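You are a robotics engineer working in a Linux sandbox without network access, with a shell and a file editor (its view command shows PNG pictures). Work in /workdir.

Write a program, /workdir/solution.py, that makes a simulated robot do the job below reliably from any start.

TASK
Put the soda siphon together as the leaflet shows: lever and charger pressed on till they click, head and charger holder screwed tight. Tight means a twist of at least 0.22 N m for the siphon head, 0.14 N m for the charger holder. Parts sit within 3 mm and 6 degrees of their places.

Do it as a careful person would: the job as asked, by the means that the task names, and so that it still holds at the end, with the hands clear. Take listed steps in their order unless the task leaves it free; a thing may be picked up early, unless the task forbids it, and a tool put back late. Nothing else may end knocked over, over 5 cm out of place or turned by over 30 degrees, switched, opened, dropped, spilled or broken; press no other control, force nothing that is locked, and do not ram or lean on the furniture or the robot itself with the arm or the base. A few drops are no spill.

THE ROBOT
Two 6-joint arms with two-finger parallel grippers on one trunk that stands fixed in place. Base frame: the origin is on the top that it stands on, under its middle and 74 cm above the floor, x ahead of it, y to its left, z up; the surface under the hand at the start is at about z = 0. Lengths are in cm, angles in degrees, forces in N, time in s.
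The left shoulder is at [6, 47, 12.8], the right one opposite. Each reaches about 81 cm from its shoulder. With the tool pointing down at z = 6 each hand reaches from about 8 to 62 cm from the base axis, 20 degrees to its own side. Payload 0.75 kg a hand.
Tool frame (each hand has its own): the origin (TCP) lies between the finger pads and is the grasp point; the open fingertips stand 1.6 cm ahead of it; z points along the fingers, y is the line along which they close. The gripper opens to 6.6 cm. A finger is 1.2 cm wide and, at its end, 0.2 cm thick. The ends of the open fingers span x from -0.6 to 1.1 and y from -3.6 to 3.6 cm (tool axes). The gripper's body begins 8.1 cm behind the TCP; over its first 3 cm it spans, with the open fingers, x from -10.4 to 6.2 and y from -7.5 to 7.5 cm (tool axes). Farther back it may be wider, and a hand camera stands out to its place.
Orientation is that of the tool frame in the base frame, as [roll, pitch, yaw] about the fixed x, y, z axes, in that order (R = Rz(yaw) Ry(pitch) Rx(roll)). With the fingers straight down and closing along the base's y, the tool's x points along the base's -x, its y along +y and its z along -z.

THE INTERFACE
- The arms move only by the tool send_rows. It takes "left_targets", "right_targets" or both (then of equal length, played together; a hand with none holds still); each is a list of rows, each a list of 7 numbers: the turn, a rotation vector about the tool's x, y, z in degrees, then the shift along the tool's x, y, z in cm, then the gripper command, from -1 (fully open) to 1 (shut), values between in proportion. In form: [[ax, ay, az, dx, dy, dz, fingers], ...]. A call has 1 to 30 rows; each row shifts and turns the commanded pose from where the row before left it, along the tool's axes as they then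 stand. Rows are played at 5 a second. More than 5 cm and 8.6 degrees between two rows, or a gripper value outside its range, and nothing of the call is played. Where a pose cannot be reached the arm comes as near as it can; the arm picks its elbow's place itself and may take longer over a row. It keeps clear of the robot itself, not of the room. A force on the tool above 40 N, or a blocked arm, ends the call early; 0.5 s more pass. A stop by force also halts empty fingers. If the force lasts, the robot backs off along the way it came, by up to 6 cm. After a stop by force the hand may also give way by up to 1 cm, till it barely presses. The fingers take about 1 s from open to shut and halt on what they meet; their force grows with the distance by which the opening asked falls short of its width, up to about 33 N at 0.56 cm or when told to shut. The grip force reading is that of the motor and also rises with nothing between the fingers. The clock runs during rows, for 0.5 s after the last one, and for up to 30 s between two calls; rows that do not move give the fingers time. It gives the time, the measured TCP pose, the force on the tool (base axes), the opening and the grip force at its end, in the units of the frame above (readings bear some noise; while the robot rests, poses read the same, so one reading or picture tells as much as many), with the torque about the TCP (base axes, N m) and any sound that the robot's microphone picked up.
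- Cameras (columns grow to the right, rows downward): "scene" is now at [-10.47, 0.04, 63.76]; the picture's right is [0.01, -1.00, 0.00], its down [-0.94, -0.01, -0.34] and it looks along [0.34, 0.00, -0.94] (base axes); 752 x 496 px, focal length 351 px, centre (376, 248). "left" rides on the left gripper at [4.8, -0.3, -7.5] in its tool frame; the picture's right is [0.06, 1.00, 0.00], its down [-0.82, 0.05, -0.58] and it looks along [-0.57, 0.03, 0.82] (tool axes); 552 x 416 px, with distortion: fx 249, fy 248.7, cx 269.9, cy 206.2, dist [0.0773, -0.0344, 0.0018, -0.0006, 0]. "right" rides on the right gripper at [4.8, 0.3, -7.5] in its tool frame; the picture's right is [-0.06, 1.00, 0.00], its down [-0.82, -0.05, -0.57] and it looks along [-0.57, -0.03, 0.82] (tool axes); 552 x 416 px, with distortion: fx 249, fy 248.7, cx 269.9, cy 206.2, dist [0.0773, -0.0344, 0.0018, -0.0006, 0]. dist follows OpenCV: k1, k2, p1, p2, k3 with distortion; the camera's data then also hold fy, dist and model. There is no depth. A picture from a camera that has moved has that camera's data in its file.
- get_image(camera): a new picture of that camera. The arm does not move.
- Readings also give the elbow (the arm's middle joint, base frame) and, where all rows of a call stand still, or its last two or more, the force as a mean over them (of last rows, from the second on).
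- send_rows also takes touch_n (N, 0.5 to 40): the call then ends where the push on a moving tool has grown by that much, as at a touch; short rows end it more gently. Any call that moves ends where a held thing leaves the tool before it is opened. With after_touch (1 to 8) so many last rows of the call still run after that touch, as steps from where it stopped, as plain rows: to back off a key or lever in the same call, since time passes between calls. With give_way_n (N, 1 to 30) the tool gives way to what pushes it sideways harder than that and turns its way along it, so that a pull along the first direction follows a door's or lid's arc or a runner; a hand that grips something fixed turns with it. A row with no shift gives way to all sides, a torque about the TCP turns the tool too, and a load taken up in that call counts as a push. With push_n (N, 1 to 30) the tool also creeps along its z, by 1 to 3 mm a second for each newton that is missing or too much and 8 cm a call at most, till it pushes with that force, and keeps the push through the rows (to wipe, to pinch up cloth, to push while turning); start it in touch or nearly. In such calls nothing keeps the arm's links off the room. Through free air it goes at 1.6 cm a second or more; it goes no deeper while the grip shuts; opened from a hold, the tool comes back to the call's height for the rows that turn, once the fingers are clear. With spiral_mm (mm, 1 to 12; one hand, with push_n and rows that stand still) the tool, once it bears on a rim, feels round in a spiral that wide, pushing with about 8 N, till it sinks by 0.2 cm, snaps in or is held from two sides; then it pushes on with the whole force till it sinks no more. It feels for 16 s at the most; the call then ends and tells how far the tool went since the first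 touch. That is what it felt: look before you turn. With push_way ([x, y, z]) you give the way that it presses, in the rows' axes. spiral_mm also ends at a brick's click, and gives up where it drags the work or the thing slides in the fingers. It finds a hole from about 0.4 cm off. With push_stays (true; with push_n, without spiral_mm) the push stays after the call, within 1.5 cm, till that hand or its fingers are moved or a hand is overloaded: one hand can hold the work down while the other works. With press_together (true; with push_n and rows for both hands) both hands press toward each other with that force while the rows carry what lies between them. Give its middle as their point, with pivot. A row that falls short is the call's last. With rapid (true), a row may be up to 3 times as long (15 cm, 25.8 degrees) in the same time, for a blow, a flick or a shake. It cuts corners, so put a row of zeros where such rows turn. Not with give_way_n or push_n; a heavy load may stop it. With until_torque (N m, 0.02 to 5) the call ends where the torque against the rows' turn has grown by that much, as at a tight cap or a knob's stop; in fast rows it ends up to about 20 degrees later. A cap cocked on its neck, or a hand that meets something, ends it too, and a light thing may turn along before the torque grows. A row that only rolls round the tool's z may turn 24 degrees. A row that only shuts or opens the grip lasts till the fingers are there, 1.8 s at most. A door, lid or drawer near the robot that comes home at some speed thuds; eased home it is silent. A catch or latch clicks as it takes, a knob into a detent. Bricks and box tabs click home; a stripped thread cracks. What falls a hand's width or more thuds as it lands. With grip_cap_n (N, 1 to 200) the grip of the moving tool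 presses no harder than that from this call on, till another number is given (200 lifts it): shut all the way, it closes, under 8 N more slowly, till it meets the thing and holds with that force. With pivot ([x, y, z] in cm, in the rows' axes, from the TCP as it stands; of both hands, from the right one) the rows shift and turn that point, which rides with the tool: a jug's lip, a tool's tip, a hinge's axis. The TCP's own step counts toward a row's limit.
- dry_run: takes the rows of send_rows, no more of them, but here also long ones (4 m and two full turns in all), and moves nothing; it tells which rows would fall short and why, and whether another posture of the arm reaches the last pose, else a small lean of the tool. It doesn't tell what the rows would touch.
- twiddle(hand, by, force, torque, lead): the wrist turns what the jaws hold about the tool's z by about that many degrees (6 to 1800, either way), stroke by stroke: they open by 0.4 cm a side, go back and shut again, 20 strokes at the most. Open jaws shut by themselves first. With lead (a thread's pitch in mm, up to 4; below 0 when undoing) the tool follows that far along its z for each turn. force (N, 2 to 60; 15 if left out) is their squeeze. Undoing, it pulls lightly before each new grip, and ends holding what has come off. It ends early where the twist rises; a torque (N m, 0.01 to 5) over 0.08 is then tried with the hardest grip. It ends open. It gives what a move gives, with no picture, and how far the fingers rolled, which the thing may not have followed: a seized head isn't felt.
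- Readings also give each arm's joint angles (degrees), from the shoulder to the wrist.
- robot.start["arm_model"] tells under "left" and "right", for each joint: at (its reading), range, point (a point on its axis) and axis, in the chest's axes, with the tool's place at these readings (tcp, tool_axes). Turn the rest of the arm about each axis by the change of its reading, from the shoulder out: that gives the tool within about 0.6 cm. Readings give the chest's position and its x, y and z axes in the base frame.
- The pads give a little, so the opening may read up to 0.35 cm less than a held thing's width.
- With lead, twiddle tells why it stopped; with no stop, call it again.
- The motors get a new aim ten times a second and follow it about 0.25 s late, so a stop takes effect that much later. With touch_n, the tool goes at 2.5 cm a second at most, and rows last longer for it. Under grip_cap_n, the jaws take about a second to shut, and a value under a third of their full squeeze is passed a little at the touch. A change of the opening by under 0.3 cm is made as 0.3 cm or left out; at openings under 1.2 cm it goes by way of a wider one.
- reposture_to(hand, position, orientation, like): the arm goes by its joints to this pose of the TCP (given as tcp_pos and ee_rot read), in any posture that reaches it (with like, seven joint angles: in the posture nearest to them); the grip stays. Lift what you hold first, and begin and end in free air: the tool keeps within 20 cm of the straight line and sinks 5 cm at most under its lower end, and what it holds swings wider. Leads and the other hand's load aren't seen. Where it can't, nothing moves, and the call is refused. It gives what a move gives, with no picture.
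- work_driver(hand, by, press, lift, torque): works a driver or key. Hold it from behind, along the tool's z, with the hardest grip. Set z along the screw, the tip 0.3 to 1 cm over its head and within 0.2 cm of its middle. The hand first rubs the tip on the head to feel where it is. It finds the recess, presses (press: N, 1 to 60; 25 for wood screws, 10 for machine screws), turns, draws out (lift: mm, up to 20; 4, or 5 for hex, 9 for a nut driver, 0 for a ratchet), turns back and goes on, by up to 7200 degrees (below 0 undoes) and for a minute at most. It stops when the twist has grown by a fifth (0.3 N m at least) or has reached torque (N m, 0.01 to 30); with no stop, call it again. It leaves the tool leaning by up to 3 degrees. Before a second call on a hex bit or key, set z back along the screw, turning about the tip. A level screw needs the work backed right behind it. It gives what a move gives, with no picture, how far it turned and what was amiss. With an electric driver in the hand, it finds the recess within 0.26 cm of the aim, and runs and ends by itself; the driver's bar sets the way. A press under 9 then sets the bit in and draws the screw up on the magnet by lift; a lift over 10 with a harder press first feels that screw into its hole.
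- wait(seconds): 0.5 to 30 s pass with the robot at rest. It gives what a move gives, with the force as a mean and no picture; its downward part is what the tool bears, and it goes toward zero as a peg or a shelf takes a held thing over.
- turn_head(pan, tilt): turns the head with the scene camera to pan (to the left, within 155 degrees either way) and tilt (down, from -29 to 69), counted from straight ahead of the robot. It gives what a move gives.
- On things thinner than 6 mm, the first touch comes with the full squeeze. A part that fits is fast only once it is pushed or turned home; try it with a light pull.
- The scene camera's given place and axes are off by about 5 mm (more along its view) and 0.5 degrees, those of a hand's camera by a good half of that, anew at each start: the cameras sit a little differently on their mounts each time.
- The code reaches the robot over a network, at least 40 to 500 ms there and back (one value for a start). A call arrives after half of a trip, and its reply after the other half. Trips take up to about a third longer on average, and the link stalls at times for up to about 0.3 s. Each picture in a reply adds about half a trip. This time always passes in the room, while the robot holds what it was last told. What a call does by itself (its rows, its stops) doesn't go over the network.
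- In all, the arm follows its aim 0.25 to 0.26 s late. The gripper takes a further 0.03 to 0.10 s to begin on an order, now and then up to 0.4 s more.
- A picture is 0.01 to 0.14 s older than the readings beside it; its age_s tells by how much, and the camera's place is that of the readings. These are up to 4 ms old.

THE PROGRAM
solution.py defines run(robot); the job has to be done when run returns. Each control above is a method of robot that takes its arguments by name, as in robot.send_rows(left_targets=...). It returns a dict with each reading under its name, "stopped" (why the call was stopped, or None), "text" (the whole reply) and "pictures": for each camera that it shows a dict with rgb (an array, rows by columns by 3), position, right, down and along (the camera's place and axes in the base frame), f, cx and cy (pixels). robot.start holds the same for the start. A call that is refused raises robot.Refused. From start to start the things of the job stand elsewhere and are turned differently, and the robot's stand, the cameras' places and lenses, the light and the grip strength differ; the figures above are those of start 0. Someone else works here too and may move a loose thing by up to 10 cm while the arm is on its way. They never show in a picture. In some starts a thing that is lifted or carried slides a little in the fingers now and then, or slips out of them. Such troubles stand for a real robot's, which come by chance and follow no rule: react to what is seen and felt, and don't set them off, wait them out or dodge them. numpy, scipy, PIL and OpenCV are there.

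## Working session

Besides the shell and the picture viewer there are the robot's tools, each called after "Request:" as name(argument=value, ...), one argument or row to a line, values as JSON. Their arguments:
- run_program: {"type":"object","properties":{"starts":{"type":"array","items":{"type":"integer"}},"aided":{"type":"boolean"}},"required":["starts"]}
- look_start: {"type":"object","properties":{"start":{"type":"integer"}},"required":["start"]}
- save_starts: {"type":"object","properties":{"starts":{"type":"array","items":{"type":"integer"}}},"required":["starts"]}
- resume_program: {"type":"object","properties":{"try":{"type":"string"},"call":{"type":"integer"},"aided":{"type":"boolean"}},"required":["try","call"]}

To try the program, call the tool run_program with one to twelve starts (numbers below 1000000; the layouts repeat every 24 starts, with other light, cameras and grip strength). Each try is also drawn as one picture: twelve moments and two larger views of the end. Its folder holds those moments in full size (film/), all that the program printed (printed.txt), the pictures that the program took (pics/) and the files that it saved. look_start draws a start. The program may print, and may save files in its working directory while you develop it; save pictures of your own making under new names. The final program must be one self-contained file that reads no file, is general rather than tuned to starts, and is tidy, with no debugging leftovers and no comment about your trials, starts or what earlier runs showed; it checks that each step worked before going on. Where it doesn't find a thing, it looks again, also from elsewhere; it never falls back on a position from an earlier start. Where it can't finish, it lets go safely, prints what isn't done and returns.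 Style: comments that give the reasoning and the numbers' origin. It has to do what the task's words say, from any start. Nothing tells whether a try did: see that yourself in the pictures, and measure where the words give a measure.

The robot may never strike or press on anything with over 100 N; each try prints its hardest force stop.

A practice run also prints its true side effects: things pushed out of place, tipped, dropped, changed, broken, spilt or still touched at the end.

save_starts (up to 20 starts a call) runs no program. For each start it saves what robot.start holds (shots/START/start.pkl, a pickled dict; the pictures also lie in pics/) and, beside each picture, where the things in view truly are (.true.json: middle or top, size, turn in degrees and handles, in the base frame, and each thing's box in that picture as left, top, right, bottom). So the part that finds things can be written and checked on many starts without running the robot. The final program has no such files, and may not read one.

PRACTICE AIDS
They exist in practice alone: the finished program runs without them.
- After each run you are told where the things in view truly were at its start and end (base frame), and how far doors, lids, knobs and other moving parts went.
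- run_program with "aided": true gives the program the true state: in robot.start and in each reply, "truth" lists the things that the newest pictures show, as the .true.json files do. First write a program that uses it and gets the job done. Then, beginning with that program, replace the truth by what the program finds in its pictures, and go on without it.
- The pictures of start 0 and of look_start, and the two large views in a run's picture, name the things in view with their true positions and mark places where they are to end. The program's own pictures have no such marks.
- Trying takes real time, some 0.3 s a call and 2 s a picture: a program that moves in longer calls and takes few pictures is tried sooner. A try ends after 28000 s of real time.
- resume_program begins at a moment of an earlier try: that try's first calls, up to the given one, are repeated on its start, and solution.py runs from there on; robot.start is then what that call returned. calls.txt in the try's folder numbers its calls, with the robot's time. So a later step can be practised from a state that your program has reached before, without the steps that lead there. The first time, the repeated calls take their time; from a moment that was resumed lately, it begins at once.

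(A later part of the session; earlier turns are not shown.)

View /workdir/view/p.png

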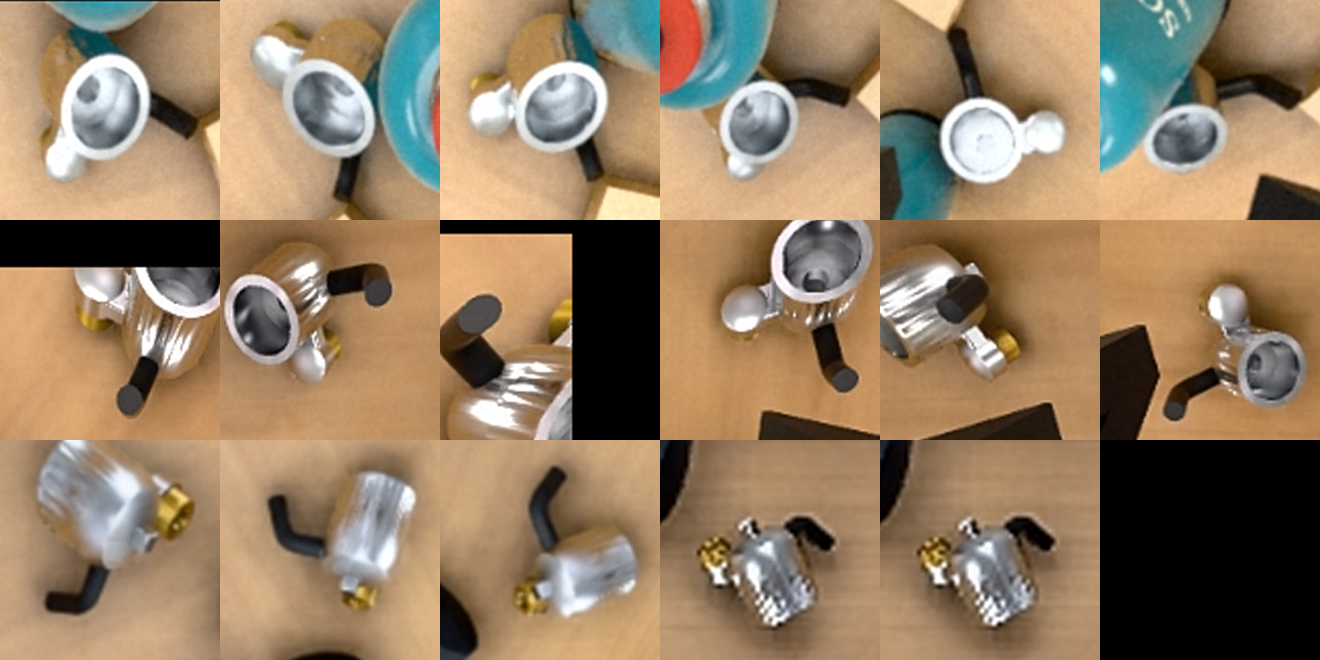

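```bash
cd /workdir && wc -l src/*.py && cat src/d_body.py src/i_grasp.py
```

```text
    66 src/a_geo.py
   131 src/b_shape.py
    93 src/c_kin.py
   124 src/d_body.py
   324 src/e_arm.py
   226 src/f_view.py
   128 src/g_find.py
   109 src/h_calib.py
   143 src/i_grasp.py
   251 src/j_cell.py
   167 src/k_hand.py
   241 src/l_place.py
   122 src/m_fasten.py
    82 src/n_job.py
  2207 total


# ---------------------------------------------------------------- room
# The arms are sets of balls (x, y, z, radius); everything else is boxes and cylinders.

def balls(a, b, count):
    return np.linspace(a, b, count)


def solid(low, high, round_=False, frame=np.eye(4)):
    low, high = np.array(low, float), np.array(high, float)
    return frame @ pose((low + high) / 2), (high - low) / 2, round_


def post(radius, z0, z1, x=0.0, y=0.0, frame=np.eye(4)):
    return solid((x - radius, y - radius, z0), (x + radius, y + radius, z1), True, frame)


# The robot's fixed parts, from pictures: the camera mast, and each arm's plate, column and rear box.
STAND = [post(5, -1, 4.6), post(3.9, 4, 11), post(1.9, 0, 60, frame=pose(10 * Z, rot(-17.3 * Y)))]
for y in (47, -47):
    STAND += [post(10.4, -1, 1.1, 6, y), post(7, 0, 9, 6, y), post(5.5, 8, 15.5, 6, y),
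              solid((-14, y - 5.5, -1), (0, y + 5.5, 6.5))]

# The controller stalls an arm that, by its readings, would enter this larger shell by 0 to 1 cm (mapped with dry runs).
SHELL = STAND[:3]
for y in (47, -47):
    SHELL += [post(11.3, -1, 9, 6, y), post(5.5, 8, 17.3, 6, y), solid((-15.4, y - 6.3, -1), (0, y + 6.3, 9.6))]

SOLIDS = {
    "bottle": [post(3.15, 0, 13.2), post(1.45, 13, 15.4)],
    "neck tube": [post(1.4, 0, 4.8)],
    "dip tube": [post(0.5, 0, 15.3), post(1.4, 13.7, 14)],
    "gasket": [post(1.35, 0, 0.8)],
    "head": [post(2.05, 0, 4.6), post(0.55, 4, 5.5), post(1.15, 2.6, 4.7, SOCKET), solid((-0.55, -6, 1), (0.55, -2, 4))],
    "lever": [solid((-0.8, -0.8, 0), (0.8, 5.3, 1.7))],
    "charger": [post(0.9, 0, 6.5)],
    "holder": [post(1.35, 0, 7)],
    "block": [solid((-9.5, -3.5, 0), (9.5, 3.5, 3))],
    # The board with all that stands under it, and whatever it may hide from the camera behind it.
    "leaflet": [solid((-21.3, 0, -20), (21.3, 30.7, 0.4), frame=turn(60 * X)), solid((-34, 18, 0), (34, 50, 27))],
    # What screwing needs round the bottle's axis: room for the fingers and the spout, and for the hand's body.
    "work": [post(6.4, 14, 21), post(14, 24, 60)],
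}

PAD_X, TIP = 0.3, 1.6   # the fingers' centre line, and their tips, in the tool's frame
TIPS = pose((PAD_X, 0, TIP))
HAND = np.r_[balls((-0.4, -6.3, -9.2, 2.1), (-0.4, 6.3, -9.2, 2.1), 7),      # rail
             balls((1.1, -6.3, -9.2, 2.1), (1.1, 6.3, -9.2, 2.1), 7),
             balls((3.4, 0, -8.8, 1.0), (5.1, 0, -8.4, 1.7), 2),             # hand camera
             balls((-1.6, 0, -12, 3.6), (-9.4, 0, -12, 3.7), 4),             # motor and bracket
             balls((0, 0, -15.5, 4.2), (0, 0, -20, 4.2), 3)]                 # wrist
FOREARM = balls((0, 0, 0, 3.8), (0, 0, 25, 3.8), 8)
UPPER_ARM = balls((0, 0, 7, 3.6), (0, 0, 30, 3.6), 7)


def finger_section(z):
    """Half the width, and the thickness, of the wedge-shaped finger at this z of the tool's frame."""
    back = np.minimum(TIP - z, 7.6)
    return 0.52 + 0.27 * back, 0.2 + 0.36 * back


def finger_balls(opening):
    z = np.array([1.5, 1.1, 0.5, -0.3, -1.3, -2.6, -4.1, -5.8, -7.2])
    half, thick = finger_section(z)
    return np.concatenate([np.c_[PAD_X + edge * (half - thick / 2), side * (opening + thick) / 2, z, 0.56 * thick]
                           for side in (1, -1) for edge in (1, -1)])


def finger_shape(opening, side, spare):
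    """One finger as the hand camera sees it, made larger by spare on all sides."""
    rings = []
    for z in (-8, -8, -5, TIP + spare, TIP + spare):
        half, thick = finger_section(z - (z < 0))
        rings.append(np.c_[oblong(2 * (half + spare), thick + 2 * spare) + (PAD_X, side * (opening + thick) / 2),
                           [z] * 4])
    rings[0], rings[-1] = rings[0] * 0 + rings[0].mean(0), rings[-1] * 0 + rings[-1].mean(0)
    return np.array(rings), "black"


def placed(name, T):
    return [(T @ frame, half, round_) for frame, half, round_ in SOLIDS[name]]


def distance(solids, points):
    """Signed distance from each point to the nearest solid."""
    flat = points.reshape(-1, 3).astype(np.float32)
    best = np.full(len(flat), 99.0, np.float32)
    for frame, half, round_ in solids:
        frame, half = frame.astype(np.float32), half.astype(np.float32)
        x, y, z = abs(frame[:3, :3].T @ (flat - frame[:3, 3]).T)
        x, y = (np.hypot(x, y) - half[0], np.float32(-99)) if round_ else (x - half[0], y - half[1])
        z = z - half[2]
        outside = np.sqrt(np.maximum(x, 0) ** 2 + np.maximum(y, 0) ** 2 + np.maximum(z, 0) ** 2)
        best = np.minimum(best, outside + np.minimum(np.maximum(np.maximum(x, y), z), 0))
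    return best.reshape(points.shape[:-1])


def blocked(solids, spheres, eye, points):
    """Which points are hidden from eye by these solids and balls."""
    rays = points - eye
    hidden = np.zeros(len(rays), bool)
    for frame, half, round_ in solids:
        half = half * ((0.85, 0.85, 1) if round_ else 1)
        start, way = (eye - frame[:3, 3]) @ frame[:3, :3], rays @ frame[:3, :3] + 1e-9
        a, b = (-half - start) / way, (half - start) / way
        enter, leave = np.minimum(a, b).max(1), np.maximum(a, b).min(1)
        hidden |= (enter < leave) & (leave > 0) & (enter < 1)
    centres, length = spheres[:, :3] - eye, norm(rays, axis=1)[:, None]
    along = (rays / length) @ centres.T
    inside = (centres ** 2).sum(1) - along ** 2 < spheres[:, 3] ** 2
    return hidden | (inside & (along > 0) & (along < length - spheres[:, 3])).any(1)


def spread(points, count):
    """So many of the points, as far from each other as can be."""
    chosen, far = [], norm(points - points.mean(0), axis=1)
    for _ in range(count):
        chosen.append(points[far.argmax()])
        far = np.minimum(far if len(chosen) > 1 else np.inf, norm(points - chosen[-1], axis=1))
    return np.array(chosen)


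HULL = {name: spread(shape.mid, 70 if name == "bottle" else 24) for name, shape in SHAPES.items()}


# ---------------------------------------------------------------- steps and grasps

# The leaflet's steps in their order: the part that each one goes on, and its seat in that part's frame. Then, as
# heights above the seat: where the two first meet, where the part is let go, and the most at which it counts as put on.
# Last, by how much it may be off the middle and still go in.
Step = namedtuple("Step", "base seat entry rest most play")
STEPS = {
    "neck tube": Step("bottle", (0, 0, 10.8), 4.6, 0.65, 1.1, 0.15),
    "dip tube": Step("neck tube", (0, 0, -8.95), 13.75, 0.15, 0.55, 0.25),
    "gasket": Step("dip tube", (0, 0, 13.95), 1.35, 0.2, 0.75, 0.08),
    "head": Step("gasket", (0, 0, -1.6), 2.4, 0.72, 1.05, 0.12),
    "lever": Step("head", (0, 0, 4.63), 0.87, 0.15, 0.5, 0.08),
    "charger": Step("head", (SOCKET, 0, 3.6), 1.25, 0.6, 0.95, 0.1),
    "holder": Step("charger", (0, 0, 0.25), 6.25, 0.7, 1.4, 0.12),
}
ORDER = ["table", "block", "bottle", *STEPS]

# Where the pads take each part and along which line they close (in its frame; None: any line across its axis), how
# far the tips reach past that point, the lowest they may go, the width there, and the squeeze (N). The tubes and the
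# gasket are light and may give, so they are held gently. The head is held a little away from socket and spout.
Grip = namedtuple("Grip", "point across depth floor width force")
GRIPS = {
    "bottle": Grip((0, 0, 14.5), None, 0.7, 13.6, 2.95, 200),
    "neck tube": Grip((0, 0, 4.7), None, 0.5, 0, 2.8, 25),
    "dip tube": Grip((0, 0, 14.7), None, 0.8, 13.95, 0.96, 20),
    "gasket": Grip((0, 0, 0.45), None, 0.5, 0, 2.68, 8),
    "head": Grip((-0.14, 0.14, 2.2), unit(X + Y), 0.4, 0, 4.1, 200),
    "lever": Grip((0, 0, 0.8), X, 0.8, 0, 1.57, 200),
    "charger": Grip((0, 0, 3.5), None, 0.8, 0, 1.76, 200),
    "holder": Grip((0, 0, 4.6), None, 0.9, 0, 2.68, 200),
}
# To bring a part out of a tight spot, it may also be taken by its stem, its handle or an end.
SPARE = {
    "head": [Grip((0, 0, 5.1), across, 0.4, 4.6, 0.8, 200) for across in (X, Y)],
    "lever": [Grip((0, y, 1.79 - 0.29 * y), X, 0.5, 0, 1.38, 200) for y in (2.3, 3.8)],
    "charger": [GRIPS["charger"]._replace(point=(0, 0, z)) for z in (2.6, 5.4)],
    "holder": [GRIPS["holder"]._replace(point=(0, 0, z)) for z in (1.5, 5.8)],
}
SLACK = 1.2   # the fingers come to a part this much wider than it is; it is found to within 0.2
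BACK = 5.5    # from this far back along the fingers, the hand camera has a good view of what is to be taken


def holds(arm, width):
    """Whether the fingers are shut on something of this width; the pads give a little."""
    return abs(arm.width - width + 0.12) < 0.4


def spins(T, step=15):
    return T[..., None, :, :] @ pose(R=spin(Z, np.arange(0.0, 360, step)))


def seat_of(name, things):
    return things[STEPS[name].base] @ pose(STEPS[name].seat)


def on_seat(name, things):
    """Where the part may go, and from how high it comes down. Only the lever has a right way round."""
    return spins(seat_of(name, things), 360 if name == "lever" else 15), STEPS[name].entry + 2.5


def laid_out(name, spots, step=15):
    """The part's poses at these spots of the table, turned all ways."""
    return spins(pose(spots), step) @ RESTS[name][0]


def grasps(name, T, grip, askew=(0,), phase=0):
    """Tool poses that take the part at T, at all tilts, and a cost for each. The fingers close level and square to the
    part, or off both by the angles in askew. Each phase gives angles between those of the others."""
    across = np.cross(Z, T[:3, 2]) if grip.across is None else T[:3, :3] @ grip.across
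    ways = np.arange(0.382 * phase % 1 * 15, 360, 15) if norm(across) < 0.7 else heading(across) + np.array([90, -90])
    tilts = np.arange(0.618 * phase % 1 * 7.5 - 60, 61, 7.5)
    azimuth, tilt, skew, slant = np.reshape(np.meshgrid(ways, tilts, askew, askew), (4, -1))
    point, floor = apply(T, np.array(grip.point)), T[2, 3] + grip.floor if T[2, 2] > 0.7 else 0
    dip = 0.5 * abs(np.sin(np.radians(tilt))) + (grip.width + SLACK) / 2 * abs(np.sin(np.radians(slant)))
    depth = np.minimum(grip.depth, (point[2] - floor - 0.13 - dip) / np.cos(np.radians(tilt)))   # for the lowest corner
    tools = pose(point, spin(Z, azimuth + skew) @ spin(X, slant) @ aimed(0, tilt))
    tools = tools @ pose((depth - TIP)[:, None] * Z - PAD_X * X)
    keep = depth > 0.08
    if grip is GRIPS["head"]:   # the hand may lean away from socket and spout, but not over them
        keep &= (tools[:, :3, 2] @ T[:3, :3] @ (Y - X) < 0.01) & (skew == 0) & (slant == 0)
    return tools[keep], ((tilt / 30) ** 2 + (abs(skew) + abs(slant)) / 15)[keep]


def liking(name, loads):
    """For putting a part on: a cost for the tool's lean against its axis (positive: camera underneath). Charger and
    holder lie, so they are taken crosswise, with the camera above once they are upright."""
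    lean = np.degrees(np.arctan2(-loads[:, 0, 2], -loads[:, 2, 2]))
    cost = (wrap(lean + 70 * (name in ("charger", "holder"))) / (15 if name == "lever" else 25)) ** 2
    if name in ("neck tube", "dip tube", "charger", "holder"):
        cost += 6 * (abs(lean + 33) < 18)   # the camera would look along the part, and not see its end
    return cost + 6 * (name == "dip tube") * (abs(lean - 3) > 9)   # its end would be behind its flange or out of the picture


def squared(grip, load):
    """The part's pose in the tool's frame once the pads have centred and squared it. A round part's turn about its own
    axis is all one, so its y is taken along the fingers' closing."""
    if grip.across is None:
        load = load @ turn((heading(load[1, :3]) - 90) * Z)
    across, point = load[:3, :3] @ (Y if grip.across is None else grip.across), apply(load, np.array(grip.point))
    return pose(point * (1, 0, 1), rot(np.degrees(np.cross(across, Y)) * np.sign(across[1]))) @ pose(-point) @ load


def postures(arm, ways, things, least=0.25, **options):
    """For each way (a few tool poses on a straight line): the joint angles at its start and a cost, which is
    infinite unless all of it is in reach and free. Cheap means: much room, and the joints far from their ends."""
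    starts, costs = np.zeros((len(ways), 6)), np.full(len(ways), np.inf)
    for bend in (1, -1):
        q = arm.joints(ways, bend)
        k = np.nonzero(in_range(q).all(1) & (np.ptp(q, axis=1).max(1) < 60))[0]
        if len(k):
            q = q[k]
            batches = np.array_split(q.reshape(-1, 6), len(k) // 50 + 1)
            room = np.concatenate([arm.clearance(batch, things, **options) for batch in batches]).reshape(len(k), -1).min(1)
            strain = (2 * ramp(q[..., 2], 58, 28) + 2 * ramp(abs(q[..., 4]), 45, 18) + ramp(q[..., 4], 105, 120)
                      + abs(q[..., 3]) / 150 + ramp(abs(q[..., 5]), 120, 170))
            snagged = 4 * ramp(norm(q[:, -1:] - arm.snags, axis=2), 30, 5).sum(1)
            cost = 1 / np.clip(room, 0.05, 3) + strain.max(1) + 0.5 * (bend < 0) + snagged
            better = (room > least) & (cost < costs[k])
            starts[k[better]], costs[k[better]] = q[better, 0], cost[better]
    return starts, costs


def from_behind(tools, back=BACK):
    return tools[:, None] @ pose(np.outer((-back, -back / 2, 0), Z))


def from_above(tools, high, low=0.0):
    return pose(np.outer((high, (high + low) / 2, low), Z)) @ tools[:, None]


def without(things, *names):
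    return {name: T for name, T in things.items() if name not in names}


def best_apart(points, merit, count, apart):
    """The best of the points, no two of them closer than apart."""
    chosen = []
    for point in points[np.argsort(-merit)]:
        if len(chosen) < count and all(norm(point - other) > apart for other in chosen):
            chosen.append(point)
    return chosen
```

```bash
cd /workdir && cat src/k_hand.py src/n_job.py
```

```text
# ---------------------------------------------------------------- taking and putting

# A way to take a part: its cost, the arm, the grip, the part's pose in the tool's frame, and the joint angles before it.
Plan = namedtuple("Plan", "cost arm grip load start")
RELAY = 9.0   # the cost of setting a part down on the way and taking it anew; a plain transfer costs about 2 in all


class Handler(Cell):
    def around(self, name, things):
        """All but this thing and what rides on it."""
        return without(things, name, *self.fitted * (name == "bottle"))

    def picks(self, name, things, arms, aside=False):
        """The ways to take the part, cheapest first: to put it on, or just to set it aside. Each new attempt at a step
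        shuffles them more."""
        spare, found = SPARE.get(name, []) * aside, []
        for rank, grip in enumerate([GRIPS[name]] + spare):
            tools, awkward = grasps(name, things[name], grip, (0, -15, 15) if spare else (0,), self.attempts)
            loads = inv(tools) @ things[name]
            for arm in arms:
                starts, costs = postures(arm, from_behind(tools), self.around(name, things),
                                         opening=grip.width + SLACK, load=None, near=["table"])
                costs += awkward + bool(rank) if aside else liking(name, loads)
                costs += 0.5 * self.attempts * arm.random.random(len(costs))
                found += [Plan(costs[k], arm, grip, loads[k], starts[k]) for k in np.nonzero(costs < np.inf)[0]]
        return sorted(found, key=lambda pick: pick.cost)

    def places(self, arm, name, grip, load, target, things):
        """Joint angles and costs for bringing the part, held like this, straight down onto each of the target's goals."""
        goals, rise = target
        return postures(arm, from_above(goals @ inv(load), rise, 0.7), self.around(name, things), 0.2,
                        opening=grip.width + 0.8, load=(name, load), near=ORDER[:ORDER.index(name)])

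    def plan(self, name, picks, target, things, known=None):
        """The cheapest of the picks, counting what it costs to put the part on the target with it; known keeps such
        costs for the next call."""
        best, known = Plan(np.inf, None, None, None, None), {} if known is None else known
        for pick in picks:
            if pick.cost + 0.5 < best.cost:
                load = squared(pick.grip, pick.load)
                key = pick.arm.hand, pick.grip.point, *load[:3, :3].round(1).ravel()
                if key not in known:
                    known[key] = self.places(pick.arm, name, pick.grip, load, target, things)[1].min()
                if pick.cost + known[key] < best.cost:
                    best = pick._replace(cost=pick.cost + known[key])
        return best

    def take(self, name, plan):
        grip, arm, views = plan.grip, plan.arm, []
        note("take", name, plan.cost, arm.hand, plan.start, plan.load[:3, 2], grip.point)
        arm.opening = grip.width + SLACK
        arm.travel(plan.start, self.things)
        for back in (2.2, 0.9):
            views.append(self.look(arm))
            for some in (views[-1:], views)[:len(views)]:   # first the new view alone: the part may just have been moved
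                self.confirm(name, some)
            arm.slide(self.things[name] @ inv(plan.load) @ pose(-back * Z), free=True)
        if name == "holder":
            other, _, odds = end_for_end(self.things[name], views, self.things)
            note("end for end", odds)
            if odds > 0.5:
                self.things[name] = other
                raise Setback("the holder lies the other way round")
        if not arm.reaches(self.things[name] @ inv(plan.load), 0.35):
            raise Setback(f"the fingers met something on their way round the {name}")
        load = squared(grip, inv(arm.tool) @ self.things[name])
        arm.grip(0, grip_cap_n=grip.force)
        note("grip", name, arm.width, arm.reply[arm.hand + "_grasp_force"])
        if not holds(arm, grip.width):
            self.missing[name] = self.things[name]
            raise Setback(f"the fingers missed the {name}")
        arm.load, arm.grasp, arm.glimpses, self.things = (name, load), grip, [load], self.around(name, self.things)
        self.get_clear(arm, Z, 2)
        if name != "bottle":
            self.in_hand(arm)   # over the bare table its edges show best
        return arm

    def in_hand(self, arm):
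        """A new view, from which is measured how the part sits in the fingers. All views since it was taken are fitted
        together, as each has another background, but count as one, as all have the same outlook. It may also have slid
        or swung between the pads; that is believed if a wide search in the new view fits clearly better."""
        name, view = arm.load[0], self.look(arm)
        shape, frame = SHAPES[name], view.tool @ pose((PAD_X, 0, TIP - arm.grasp.depth))
        before, *views = arm.glimpses
        views = [imagined(old, view.tool) for old in views[-3:]] + [copy.copy(view)]
        T, share = fit(shape, view.tool @ before, views, (0.15, 0.07, 0.12, 0.7, 1.3, 0.7), (), frame, 1 / len(views))
        stayed, slid = (fit(shape, T, [view], spread_, frame=frame) for spread_ in ([0.01] * 6, (0.5, 0.05, 0.5, 1, 12, 1)))
        note("in hand", name, share, stayed[1], slid[1], gap(inv(frame) @ view.tool @ arm.load[1], inv(frame) @ T), gap(inv(frame) @ T, inv(frame) @ slid[0]))
        if slid[1] > max(stayed[1] + 0.15, 0.5):
            (T, share), before, views = slid, inv(view.tool) @ slid[0], views[-1:]
        show(view, name, T)
        arm.glimpses = [before] + views
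        if share > SURE:
            arm.load = name, inv(view.tool) @ T
        view.held = [(shape, view.tool @ arm.load[1])]
        return view

    def release(self, arm, T, spare):
        """Open the fingers by spare, leaving the part at pose T, and draw back."""
        name, arm.load = arm.load[0], None
        self.update(name, T)
        arm.push(0 * Z, hold=0)
        arm.grip(arm.grasp.width + spare, grip_cap_n=200)
        self.get_clear(arm, -arm.tool[:3, 2], 5)

    def carry(self, arm, target):
        """Bring the held part over the best of the target's goals, and tell which that is."""
        name, load = arm.load
        starts, costs = self.places(arm, name, arm.grasp, load, target, self.things)
        k = (costs + 0.03 * norm((starts - arm.q) * PACE, axis=1)).argmin()
        if costs[k] == np.inf:
            raise Setback(f"the {name} cannot be put there the way it is held")
        arm.travel(starts[k], self.things)
        return target[0][k]

    def on_spots(self, name, poses):
        """These poses on the table as a target; a round part that lies may also be rolled over."""
        return spins(poses, 180 if name in ("charger", "holder") else 360).reshape(-1, 4, 4), 3

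    def put(self, arm, target):
        """Set the held part down."""
        name, goal = arm.load[0], self.carry(arm, target)
        if self.mark(name) == name:
            self.in_hand(arm)
        if arm.approach(pose(-0.1 * Z) @ goal @ inv(arm.load[1]), -Z, 0.9, force=2) > 0.9:
            raise Setback(f"the {name} does not come down to the table")
        self.release(arm, goal, 1.6)
        self.confirm(name, [self.look(arm)])
        self.park(arm)

    def set_down(self, arm):
        """Free the hand. The part goes onto a free spot close by, the dip tube into its block. If it is held too askew
        for that, it is laid down some other way, at worst just as it hangs."""
        name, load = arm.load
        spots, room = self.free_spots(name)
        spots = best_apart(spots, np.minimum(room, 5) - 0.2 * norm(spots - arm.tool[:3, 3], axis=1), 10, 4)
        rests = RESTS[name] + [resting(name, *rotvec((arm.tool @ load)[:3, :3]))]
        targets = [self.on_spots(name, spins(pose(spots), 30) @ rest) for rest in rests]
        if name == "dip tube":
            targets[0] = spins(self.things["block"] @ rests[0]), 4.5
        self.put(arm, next((target for target in targets
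                            if self.places(arm, name, arm.grasp, load, target, self.things)[1].min() < np.inf), targets[0]))

    def relay(self, name, arms, direct):
        """Set the part down where one of these arms can take it better, if that costs less than direct; tell whether it
        did."""
        spots, room = self.free_spots(name)
        middle = 12 * X + 0.3 * np.mean([shoulder(arm.hand) for arm in arms], 0) * Y
        spots = best_apart(spots, np.minimum(room, 5) - 0.15 * norm(spots - middle, axis=1), 20, 4.5)
        poses = laid_out(name, spots, 30).reshape(-1, 12 if name in ("neck tube", "gasket") else 1, 4, 4)
        seat, known, onward, best = on_seat(name, self.things), {}, [], None
        for T in poses:
            things = {**self.things, name: T[0]}
            onward.append(self.plan(name, self.picks(name, things, arms), seat, things, known).cost + RELAY - 4)
        picks = self.picks(name, self.things, self.free_arms(), aside=True)
        for k in np.argsort(onward)[:60]:
            if picks and onward[k] + picks[0].cost + 0.5 < direct:
                target = self.on_spots(name, poses[k])
                plan = self.plan(name, picks[:150], target, self.things)
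                if onward[k] + plan.cost < direct:
                    direct, best = onward[k] + plan.cost, (plan, target)
        if best:
            note("relay", name, direct, best[1][0][0, :3, 3])
            self.put(self.take(name, best[0]), best[1])
        return bool(best)


# ---------------------------------------------------------------- the job

ATTEMPTS = 7   # at one step


class Job(Fastener):
    def steps_left(self):
        self.listen()
        for name in STEPS:
            if name not in self.fitted:
                yield self.place, name
            if name in TOPS and name not in self.fast:
                yield self.screw if TOPS[name].twist else self.press, name

    def recover(self, keep):
        """Get clear after a setback. A part that is still in the fingers may be kept for the next attempt."""
        for arm in self.arms:
            if arm is self.steadying:
                continue
            if arm.load:
                arm.grip(0)
                if not holds(arm, arm.grasp.width):
                    self.missing[arm.load[0]], arm.load = arm.tool @ arm.load[1], None
            if arm.clearance(arm.q[None], self.things)[0] < 1.4:
                if arm.load:
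                    self.get_clear(arm, Z, 2)
                else:
                    arm.push(0 * Z, rows=4, hold=0)
                    arm.grip(min(arm.width + 1.2, OPEN) if arm.opening < arm.width - 0.3 else arm.opening, grip_cap_n=200)
                    self.get_clear(arm, -arm.tool[:3, 2], 5)
            if arm.load and (not keep or arm.load[0] == "bottle"):
                self.set_down(arm)
            # Where a tall thing has gone is not known, so the way is over the top of it.
            self.park(arm, floor=TALLEST * any(name in self.missing for name in ("bottle", "block", "dip tube")))

    def assemble(self):
        """Always do the first step that is still open; what has failed is thus tried again."""
        trouble, fewest = False, np.inf
        while True:
            left = len(list(self.steps_left()))
            self.attempts, fewest = (self.attempts + 1) * (left >= fewest), min(left, fewest)
            if self.attempts >= ATTEMPTS:
                return
            try:
                if trouble:
                    self.recover(keep=self.attempts % 2 == 1)
                trouble = False
                if not left:
                    self.let_go()
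                self.review()
                steps = list(self.steps_left())
                if not steps:
                    return self.let_go()
                save(self, f"{left}_{self.attempts}")
                note("STEP", steps[0][0].__name__, steps[0][1], self.arms[0].reply["time"])
                steps[0][0](steps[0][1])
            except (Setback, self.robot.Refused) as setback:
                print("Setback:", setback)
                note("SETBACK", setback)
                trouble = True

    def finish(self):
        """Leave the hands empty and clear, and tell what is not done."""
        for action in (lambda: self.recover(keep=False), self.let_go):
            try:
                action()
            except (Setback, self.robot.Refused) as setback:
                print("Setback:", setback)
        left = [f"{action.__name__} the {name}" for action, name in self.steps_left()]
        print("Not done: " + ", ".join(left) if left else "The siphon is put together.")


def run(robot):
    job = Job(robot)
    try:
        job.survey()
        job.assemble()
    except (Setback, robot.Refused) as setback:
        print("Setback:", setback)
    job.finish()
```

```bash
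cd /workdir && cat src/j_cell.py src/g_find.py
```

```text
# ---------------------------------------------------------------- the workplace

# Where the left hand looks from at the start (the right one mirrors it): x, y, z, azimuth, tilt, roll. The poses turn
# every joint, for the calibration, and their pictures cover the table on that side.
SURVEY = ((17, 9, 23, 60, 0, 0), (-6, 24, 23, 0, 0, 0), (8, 24, 25, -15, 35, 0), (12, 28, 24, 0, 0, 0),
          (19, 9, 23, -40, 0, 0), (15, 15, 24, -110, 30, -60), (-6, 20, 23, -90, 0, 0), (9, 20, 24, -135, 0, 0),
          (0, 24, 25, -110, 40, 120), (16, 13, 26, -60, 45, 180), (22, 30, 24, 175, 0, 0), (22, 26, 24, -90, 0, 0))
TALLEST = 16.5   # of the loose parts: the dip tube in its block
SURE = 0.3       # a part counts as seen when this share of its outline lies on edges; the right pose gives 0.5 to 0.9


class Cell:
    """The two arms, the cameras, and what is known of the things on the table."""

    def __init__(self, robot):
        self.robot, self.sounds = robot, []
        self.arms = left, right = Arm(robot, "left", self.sounds), Arm(robot, "right", self.sounds)
        left.other, right.other = right, left
        self.things, self.wood, self.head_error = {}, {}, np.zeros(6)
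        self.fitted, self.fast = [], set()   # the parts that are on the bottle, and those of them made fast
        self.missing = {}                    # things to look for, each with its last pose if it has one
        self.steadying = None                # the arm that holds the bottle still
        self.arranged, self.attempts = False, 0

    def free_arms(self):
        return [arm for arm in self.arms if not arm.load and arm is not self.steadying]

    def look(self, arm=None):
        """A new view from this arm's camera, or from the head's."""
        camera = arm.hand if arm else "scene"
        view = View(self.robot.get_image(camera=camera)["pictures"][camera], self.arms, arm)
        view.wood = self.wood.get(camera)
        view.camera = view.camera if arm else nudge(view.given, self.head_error)
        return view

    def park(self, arm, **options):
        side = SIDE[arm.hand]
        q = arm.joints(pose((27, 44 * side, 29), aimed(-20 * side, 0)), 1)
        if abs(q - arm.q).max() > 5:
            arm.travel(q, self.things, **options)

    def get_clear(self, arm, way, far):
        """Straight along way by about far, or as much as brings the hand and what it holds into the clear."""
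        lengths = np.arange(1.0, 17)
        q = arm.joints(pose(lengths[:, None] * way) @ arm.tool)
        room = np.where(((q > LOW) & (q < HIGH)).all(1), arm.clearance(np.nan_to_num(q), self.things), -99).clip(max=1.4)
        open_ = np.logical_and.accumulate(room > np.maximum.accumulate(room) - 0.5)   # not past anything else
        arm.slide(pose(lengths[(room - 0.05 * abs(lengths - far))[open_].argmax()] * way) @ arm.tool, pace=0.9)

    def let_go(self):
        """Free the hand that holds the bottle still."""
        arm, self.steadying = self.steadying, None
        if arm:
            arm.grip(OPEN)
            self.get_clear(arm, -arm.tool[:3, 2], 6)
            self.park(arm)

    def tour(self, arm):
        side, views, arm.opening = SIDE[arm.hand], [], OPEN
        for x, y, z, azimuth, tilt, roll in SURVEY:
            q = arm.joints(pose((x, side * y, z), aimed(side * azimuth, tilt, side * roll)), 1)
            if in_range(q) and arm.clearance(q[None], self.things, floor=TALLEST)[0] > 2:
                arm.travel(q, self.things, floor=TALLEST)
                views.append(self.look(arm))
        self.park(arm, floor=TALLEST)
        return views

    def survey(self):
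        """Look the table over with all three cameras, calibrate them, and find the things."""
        self.robot.turn_head(pan=0, tilt=69)
        scene = self.look()
        scene.wood = self.wood["scene"] = np.median(scene.table_colours(), 0)
        self.things["leaflet"], share = find_leaflet(scene)
        self.park(self.arms[1], floor=TALLEST)
        views = []
        for arm in self.arms:
            own = self.tour(arm)
            self.wood[arm.hand] = np.median(np.concatenate([view.table_colours() for view in own]), 0)
            for view in own:
                view.wood = self.wood[arm.hand]
            arm.mount = true_mount(own)
            views += own
        views.append(self.look())
        calibration = Calibration(self.arms, views)
        for name in MARKS:
            self.relocate(name, views)
        calibration.ground(self.things)
        self.head_error = calibration.head
        self.things["leaflet"], share = find_leaflet(views[-1])
        for name in MARKS:
            if not (name in self.things and self.sighted(name, views) or self.relocate(name, views)):
                self.missing[name] = self.things.pop(name, None)
        # The table is where there is wood, or where a thing stands on it.
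        stood = distance([s for thing in without(self.things, "leaflet").items() for s in placed(*thing)], GRID + Z) < 2
        self.table = cv2.blur(np.maximum(ramp(agreement(views, "wood", 0), 0.1, 0.4), stood), (17, 17)) > 0.8

    def mark(self, name):
        """The part by which a thing is recognised: the bottle's neck is hidden by whatever has been put on it."""
        return (["bottle"] + self.fitted)[:5][-1] if name == "bottle" else name

    def update(self, name, T):
        """Take note of a part's pose. The bottle and the parts on it move as one."""
        siphon = ["bottle"] + self.fitted
        if name in siphon and name in self.things:
            old = self.things[name]
            step = pose(T[:3, 3] * (1, 1, 0), rot(gap(old, T)[5] * Z)) @ pose(-old[:3, 3] * (1, 1, 0))
            self.things.update({part: step @ self.things[part] for part in siphon})
        self.things[name] = T
        for part in self.fitted:
            self.things.setdefault(part, seat_of(part, self.things))

    def sighted(self, name, views, shift=0.4):
        """Whether the thing is seen about where it is thought to be; if so, its pose is made more exact."""
        part = self.mark(name)
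        T, share = on_table(part, self.things[part], views, self.things, shift)
        note("sighted", part, share, gap(self.things[part], T))
        show(views[-1], part, T, list(without(self.things, part).items()), len(views) < 5)
        if share > SURE:
            self.update(part, T)
        return share > SURE

    def confirm(self, name, views, shift=0.4):
        if not self.sighted(name, views, shift):
            self.missing[name] = self.things[name]
            raise Setback(f"the {name} is not where it was")

    def seated(self, name, last, views):
        """Whether the part, last known at that pose, is seen to rest on its seat; if so, it counts as put on."""
        step, seat = STEPS[name], seat_of(name, self.things)
        seat = pose(seat[:3, 3], rot(heading(last[:3, 0]) * Z)) if name == "head" else seat
        T, share = fit(SHAPES[name], pose(0.6 * step.rest * Z) @ seat, nearest(name, seat, views),
                       (0.12, 0.12, 0.25, 2, 2, 0.01 if name in ROUND else 5), list(without(self.things, name).items()))
        off, least = gap(seat, T), SURE
        if name == "neck tube":   # the bottle's bare mouth looks much like its flange, so it has to fit better than that
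            least = max(least, on_table("mouth", self.things["bottle"], views, {}, 0.2)[1] + 0.1)
        note("seated", name, share, off)
        show(views[-1], name, T, list(without(self.things, name).items()))
        if share > least and off[2] < step.most and norm(off[3:5]) < 10:
            self.things[name] = nudge(seat, off * (0, 0, 1, 0, 0, 1))
            self.fitted.append(name)
        return name in self.fitted

    def lose(self, name):
        self.fitted.remove(name)
        self.missing[name] = self.things[name]

    def relocate(self, name, views):
        """Search the whole of these views for a thing on the table. Look-alikes reach a share of 0.3."""
        T, share = find(name, views, self.things)
        note("find", name, share, T is not None and T[:3, 3], T is not None and T[:3, 2])
        if share > 0.4:
            self.update(name, T)
        return share > 0.4

    def turned(self, head, views):
        """The head's pose at the turn that fits best. Its dome is round and fits at any, so all have to be tried."""
        others = without(self.things, *list(STEPS)[3:])
        fits = [on_table("head", head @ turn(yaw * Z), views, others, 0.2) for yaw in range(0, 360, 15)]
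        note("turned", np.array([share for T, share in fits]))
        return fits[np.argmax([share + 0.05 * (k == 0) for k, (T, share) in enumerate(fits)])][0]

    def retrace(self, views):
        """Search these views for the bottle's flank. Half of that mirrors the table, so half the share will do."""
        loose, old = without(self.things, "bottle", *self.fitted, *self.missing), self.things["bottle"]
        for T in search("bottle", RESTS["bottle"][0], views, loose)[:2]:
            T, share = on_table("flank", T, views, loose, 0.8)
            note("retrace", share, gap(old, T)[:3])
            if share > SURE / 2:
                self.update("bottle", nudge(old, gap(old, T) * (1, 1, 0, 0, 0, 0)))
                self.arranged &= norm(gap(old, T)[:2]) < 1
                if "head" in self.fitted:
                    self.update("head", self.turned(self.things["head"], views))
                return True
        return False

    def by_seat(self, name):
        """Whether this missing part is the next to go on, and was last known close to its seat."""
        last, due = self.missing[name], [name] == list(STEPS)[len(self.fitted):][:1]
        return due and last is not None and "bottle" in self.things and norm((last - self.things["bottle"])[:2, 3]) < 7

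    def recognise(self, name, views):
        """Whether the missing thing is somewhere in these views."""
        top = self.mark(name)
        if top != name:
            if not self.retrace(views):
                return False
            if not self.sighted(name, views) and top not in self.fast and len(self.missing) == 1:
                self.lose(top)   # the bottle is there, but not what was put on it last
            return True
        if self.by_seat(name) and self.retrace(views):   # it may be on its seat after all, and the bottle have shifted
            last = pose(seat_of(name, self.things)[:3, 3] + 0.5 * Z, rot(heading(self.missing[name][:3, 0]) * Z))
            if self.seated(name, self.turned(last, views) if name == "head" else last, views):
                return True
        return self.relocate(name, views)

    def look_round(self, spot):
        """Views of this spot from three sides."""
        arm = min(self.free_arms(), key=lambda arm: norm(spot - shoulder(arm.hand)))
        views, arm.opening = [], OPEN
        azimuth, tilt, far = np.mgrid[0:360:20, 0:41:20, 23:33:9].reshape(3, -1)
        tools = pose(spot, aimed(azimuth, tilt)) @ pose(2.5 * X - far[:, None] * Z)
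        starts, costs = postures(arm, tools[:, None], self.things, 2, floor=TALLEST)
        for third in np.split(np.arange(len(tools)), 3):
            k = third[(costs + tilt / 20 + far / 10)[third].argmin()]
            if costs[k] < np.inf:
                arm.travel(starts[k], self.things, floor=TALLEST)
                views.append(self.look(arm))
        self.park(arm, floor=TALLEST)
        return views

    def seek(self, name):
        """Look for a thing: first round its last place, then over the whole table."""
        last, views = self.missing[name], []
        for everywhere in (False, True):
            if everywhere or not self.free_arms():
                self.let_go()
            if everywhere:
                views += [view for arm in self.free_arms() for view in self.tour(arm)]
            elif last is not None:
                views += self.look_round(last[:3, 3] * (1, 1, 0) + 8 * Z * (name == "bottle" or self.by_seat(name)))
            views.append(self.look())
            if self.recognise(name, views):
                del self.missing[name]
                self.arranged &= name != "bottle"
                return
        raise Setback(f"the {name} is nowhere to be seen")

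    def review(self):
        """See from the head's camera whether all things are still in their places, and look for those that are not."""
        view = self.look()
        for name in without(self.things, "leaflet", *self.fitted, *["bottle"] * bool(self.steadying)):
            part = self.mark(name)
            T, others = self.things[part], list(without(self.things, part).items())
            if view.outline(SHAPES[part], T, others)[3].sum() > 35:
                share = fit(SHAPES[part], T, [view], (0.25, 0.25, 0.1, 0.01, 0.01, 2), others)[1]
                note("   review", part, share)
                if share < 0.4 * SURE:
                    self.missing[name] = self.things[name]
        for name in MARKS:
            if name in self.missing:
                self.seek(name)

    def free_spots(self, name):
        """Spots of the table where the part would stand free, and how much room it would have there."""
        spots = GRID[::2, ::2][self.table[::2, ::2]]
        others = without(self.things, name, *self.fitted)
        room = distance(STAND + [s for thing in others.items() for s in placed(*thing)], spots + 0.7 * Z)
        room -= norm(apply(RESTS[name][0], HULL[name])[:, :2], axis=1).max()
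        return spots[room > 1.5], room[room > 1.5]


# ---------------------------------------------------------------- finding parts

def ring(radius, z, x=0.0):
    return [(x + a, b, z) for a, b in hoop(radius, 4)]


def rod(a, b, count=4):
    return list(np.linspace(a, b, count))


# Points of each part that show the same paint from whichever side it is seen.
MARKS = {
    "bottle": {"teal": ring(1.5, 3) + ring(1.5, 7) + ring(2, 12)},
    "block": {"birch": [(x, y, 3) for x in (-8.5, -3, 3, 8.5) for y in (-2.6, 2.6)]},
    "dip tube": {"grey": ring(0.8, 13.9), "pale": rod((0, 0, 5), (0, 0, 11))},
    "head": {"gold": ring(0.75, 4.6, SOCKET), "white": ring(1, 4.5), "black": [(0, -3, 3.45), (0, -4.2, 3.3), (0, -5, 2.1)]},
    "holder": {"black": ring(0.8, 0.8) + ring(0.8, 3.5) + ring(0.8, 6.2)},
    "charger": {"gold": rod((0, 0, 0.4), (0, 0, 1.5), 2) + ring(0.5, 3) + ring(0.5, 5.8)},
    "lever": {"black": ring(0.5, 0.8) + rod((0.4, 1.5, 1.35), (0.4, 4.8, 0.4), 3) + rod((-0.4, 1.5, 1.35), (-0.4, 4.8, 0.4), 3)},
    "neck tube": {"white": ring(1.1, 4.8), "pale": ring(0.6, 0.8) + ring(0.6, 2.5)},
    "gasket": {"red": ring(1, 0.6)},
}
ROUND = ("bottle", "flank", "neck tube", "dip tube", "gasket", "charger", "holder")


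def resting(name, *turned):
    """The part's pose when it lies on the table, so turned, with its middle over the origin."""
    R = rot(turned or (0, 0, 0))
    return pose(-(R @ SHAPES[name].centre) * (1, 1, 0) - (SHAPES[name].quads @ R[2]).min() * Z, R)


# How each part may lie: first as it is laid out, then as it may end up after a fall.
RESTS = {name: [resting(name)] for name in MARKS}
RESTS["dip tube"] = [pose(0.6 * Z), resting("dip tube", 0, 85.8, 0)]
RESTS["neck tube"] += [resting("neck tube", 0, 85.3, 0), resting("neck tube", 0, 180, 0)]
RESTS["charger"] = [resting("charger", 0, 90, 0)]
RESTS["holder"] = [resting("holder", 0, 90, 0), resting("holder"), resting("holder", 0, 180, 0)]


GRID = np.mgrid[-30:46:0.6, -54:54:0.6, 0:1].transpose(1, 2, 3, 0)[:, :, 0]


def agreement(views, paint, height):
    """A map of the table: the mean amount of this paint at this height, over the views that see the spot."""
    points, total, count = GRID.reshape(-1, 3) + height * Z, 0, 0.3
    for view in views:
        if round(height) not in view.maps:
            view.maps[round(height)] = view.sees(points)
        seen = view.maps[round(height)]
        total, count = total + seen * view.amount(paint, view.project(points)), count + seen
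    return (total / count).reshape(GRID.shape[:2])


def search(name, rest, views, things):
    """Likely poses of the part on the table: where the views agree on its paint, then where on all its marks."""
    marks = [(paint, apply(rest, np.array(points, float)), 1 / len(MARKS[name])) for paint, points in MARKS[name].items()]
    paint, anchor = marks[0][0], marks[0][1].mean(0)
    around = np.c_[hoop(1.3, 12).clip(-1, 1) * (np.ptp(apply(rest, HULL[name]), axis=0)[:2] / 2 + 1), [anchor[2]] * 12]
    marks.append((paint, around, -1))
    grid = GRID + anchor[2] * Z
    taken = distance(STAND + [s for thing in things.items() if thing[0] not in (name, "block") for s in placed(*thing)], grid)
    votes, size = agreement(views, paint, anchor[2]), 3 if name in ("block", "bottle") else 1
    votes = cv2.GaussianBlur(votes, (0, 0), size) - cv2.GaussianBlur(votes, (0, 0), 4 * size)
    votes *= ramp(cv2.GaussianBlur(agreement(views, "wood", 0), (0, 0), 9), 0.15, 0.4) * (taken > 0.9)
    peaks = np.argwhere((votes == cv2.dilate(votes, np.ones((7, 7)))) & (votes > 0.05))
    turns = np.arange(0, 360, 360 if name in ROUND and abs(rest[2, 2]) > 0.9 else 10)
    shifts = np.mgrid[-1:1:13j, -1:1:13j, 0:1].reshape(3, -1).T * np.clip(np.ptp(marks[0][1][:, :2]) / 2, 1.2, 4)
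    found = []
    for peak in peaks[np.argsort(-votes[tuple(peaks.T)])][:10]:
        spot = grid[tuple(peak)]
        T = pose((spot + shifts)[:, None], spin(Z, turns * 1.0)) @ pose(-anchor)
        near = [view for view in views if view.sees(spot[None])[0]]
        merit = sum(weight * view.amount(paint, view.project(apply(T, points))).mean(-1)
                    for view in near for paint, points, weight in marks) / (len(near) + 0.3)
        if near:
            # The marks hardly tell a part's two ends apart, so the best of the opposite turns is tried too.
            first = merit.max(0).argmax()
            for k in {first, np.where(abs(wrap(turns - turns[first])) > 120, merit.max(0), -1).argmax()}:
                found.append((merit[:, k].max(), T[merit[:, k].argmax(), k] @ rest))
    return [T for merit, T in sorted(found, key=lambda pair: -pair[0])[:5] if merit > 0.2]


def nearest(name, T, views):
    """The six closest of the views that show the part at this pose."""
    points = apply(T, HULL[name])
    return sorted((view for view in views if view.sees(points).mean() > 0.15),
                  key=lambda view: norm(view.eye - points.mean(0)))[:6]


def on_table(name, T, views, things, shift=0.5):
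    """Fit a part that is known to be level, as it is on the table or on the bottle."""
    yaw = 6 if name not in ROUND or abs(T[2, 2]) < 0.9 else 0.01
    others = [thing for thing in things.items() if thing[0] != name]
    return fit(SHAPES[name], T, nearest(name, T, views), (shift, shift, 0.1, 0.01, 0.01, yaw), others,
               pose(apply(T, SHAPES[name].centre)))


def end_for_end(T, views, things):
    """The holder's pose turned end for end, its share, and how strongly the views speak for it (above 0: more than for
    T). The closed end is rounded and ribbed; the ribs run on past the middle, so the stripes there are that end's."""
    (T, share), (other, rival) = (on_table("holder", P, views, things, 0.2) for P in (T, T @ pose(7 * Z, rot(180 * X))))
    around, z = np.meshgrid(np.radians(np.arange(0, 360, 7.5)), np.r_[1.7:2.4:6j, 3.2:3.8:6j, 4.6:5.3:6j])
    normals = np.stack([np.cos(around), np.sin(around), 0 * z], -1)
    points, unlike = apply(T, 1.33 * normals + z[..., None] * Z), np.full(2, 1e-9)
    for view in views:
        facing = (normals @ T[:3, :3].T * unit(view.eye - points)).sum(-1) > 0.6
        seen = (facing & view.sees(points.reshape(-1, 3)).reshape(z.shape)).all(0)
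        grey = np.log(sample(view.rgb, view.project(points)).mean(-1) + 10).reshape(3, 6, -1).mean(1)
        stripes = np.roll(grey, 1, 1) - np.roll(grey, -1, 1)
        unlike += (abs(stripes[::2] - stripes[1]) * seen).sum(1) / norm(view.eye - T[:3, 3]) ** 2
    return other, rival, 10 * (rival - share) + np.log(unlike[1] / unlike[0])   # each term is about 1 in a clear case


def find(name, views, things):
    best = None, 0.0
    for rest in RESTS[name]:
        for T in search(name, rest, views, things):
            T, share = on_table(name, T, views, things)
            if share > best[1] and distance(STAND, apply(T, HULL[name])).min() > -0.5:
                best = T, share
        if best[1] > 0.45:
            break
    if name == "holder" and best[1]:
        T, share, odds = end_for_end(best[0], views, things)
        best = (T, share) if odds > 0 else best
    return best
```

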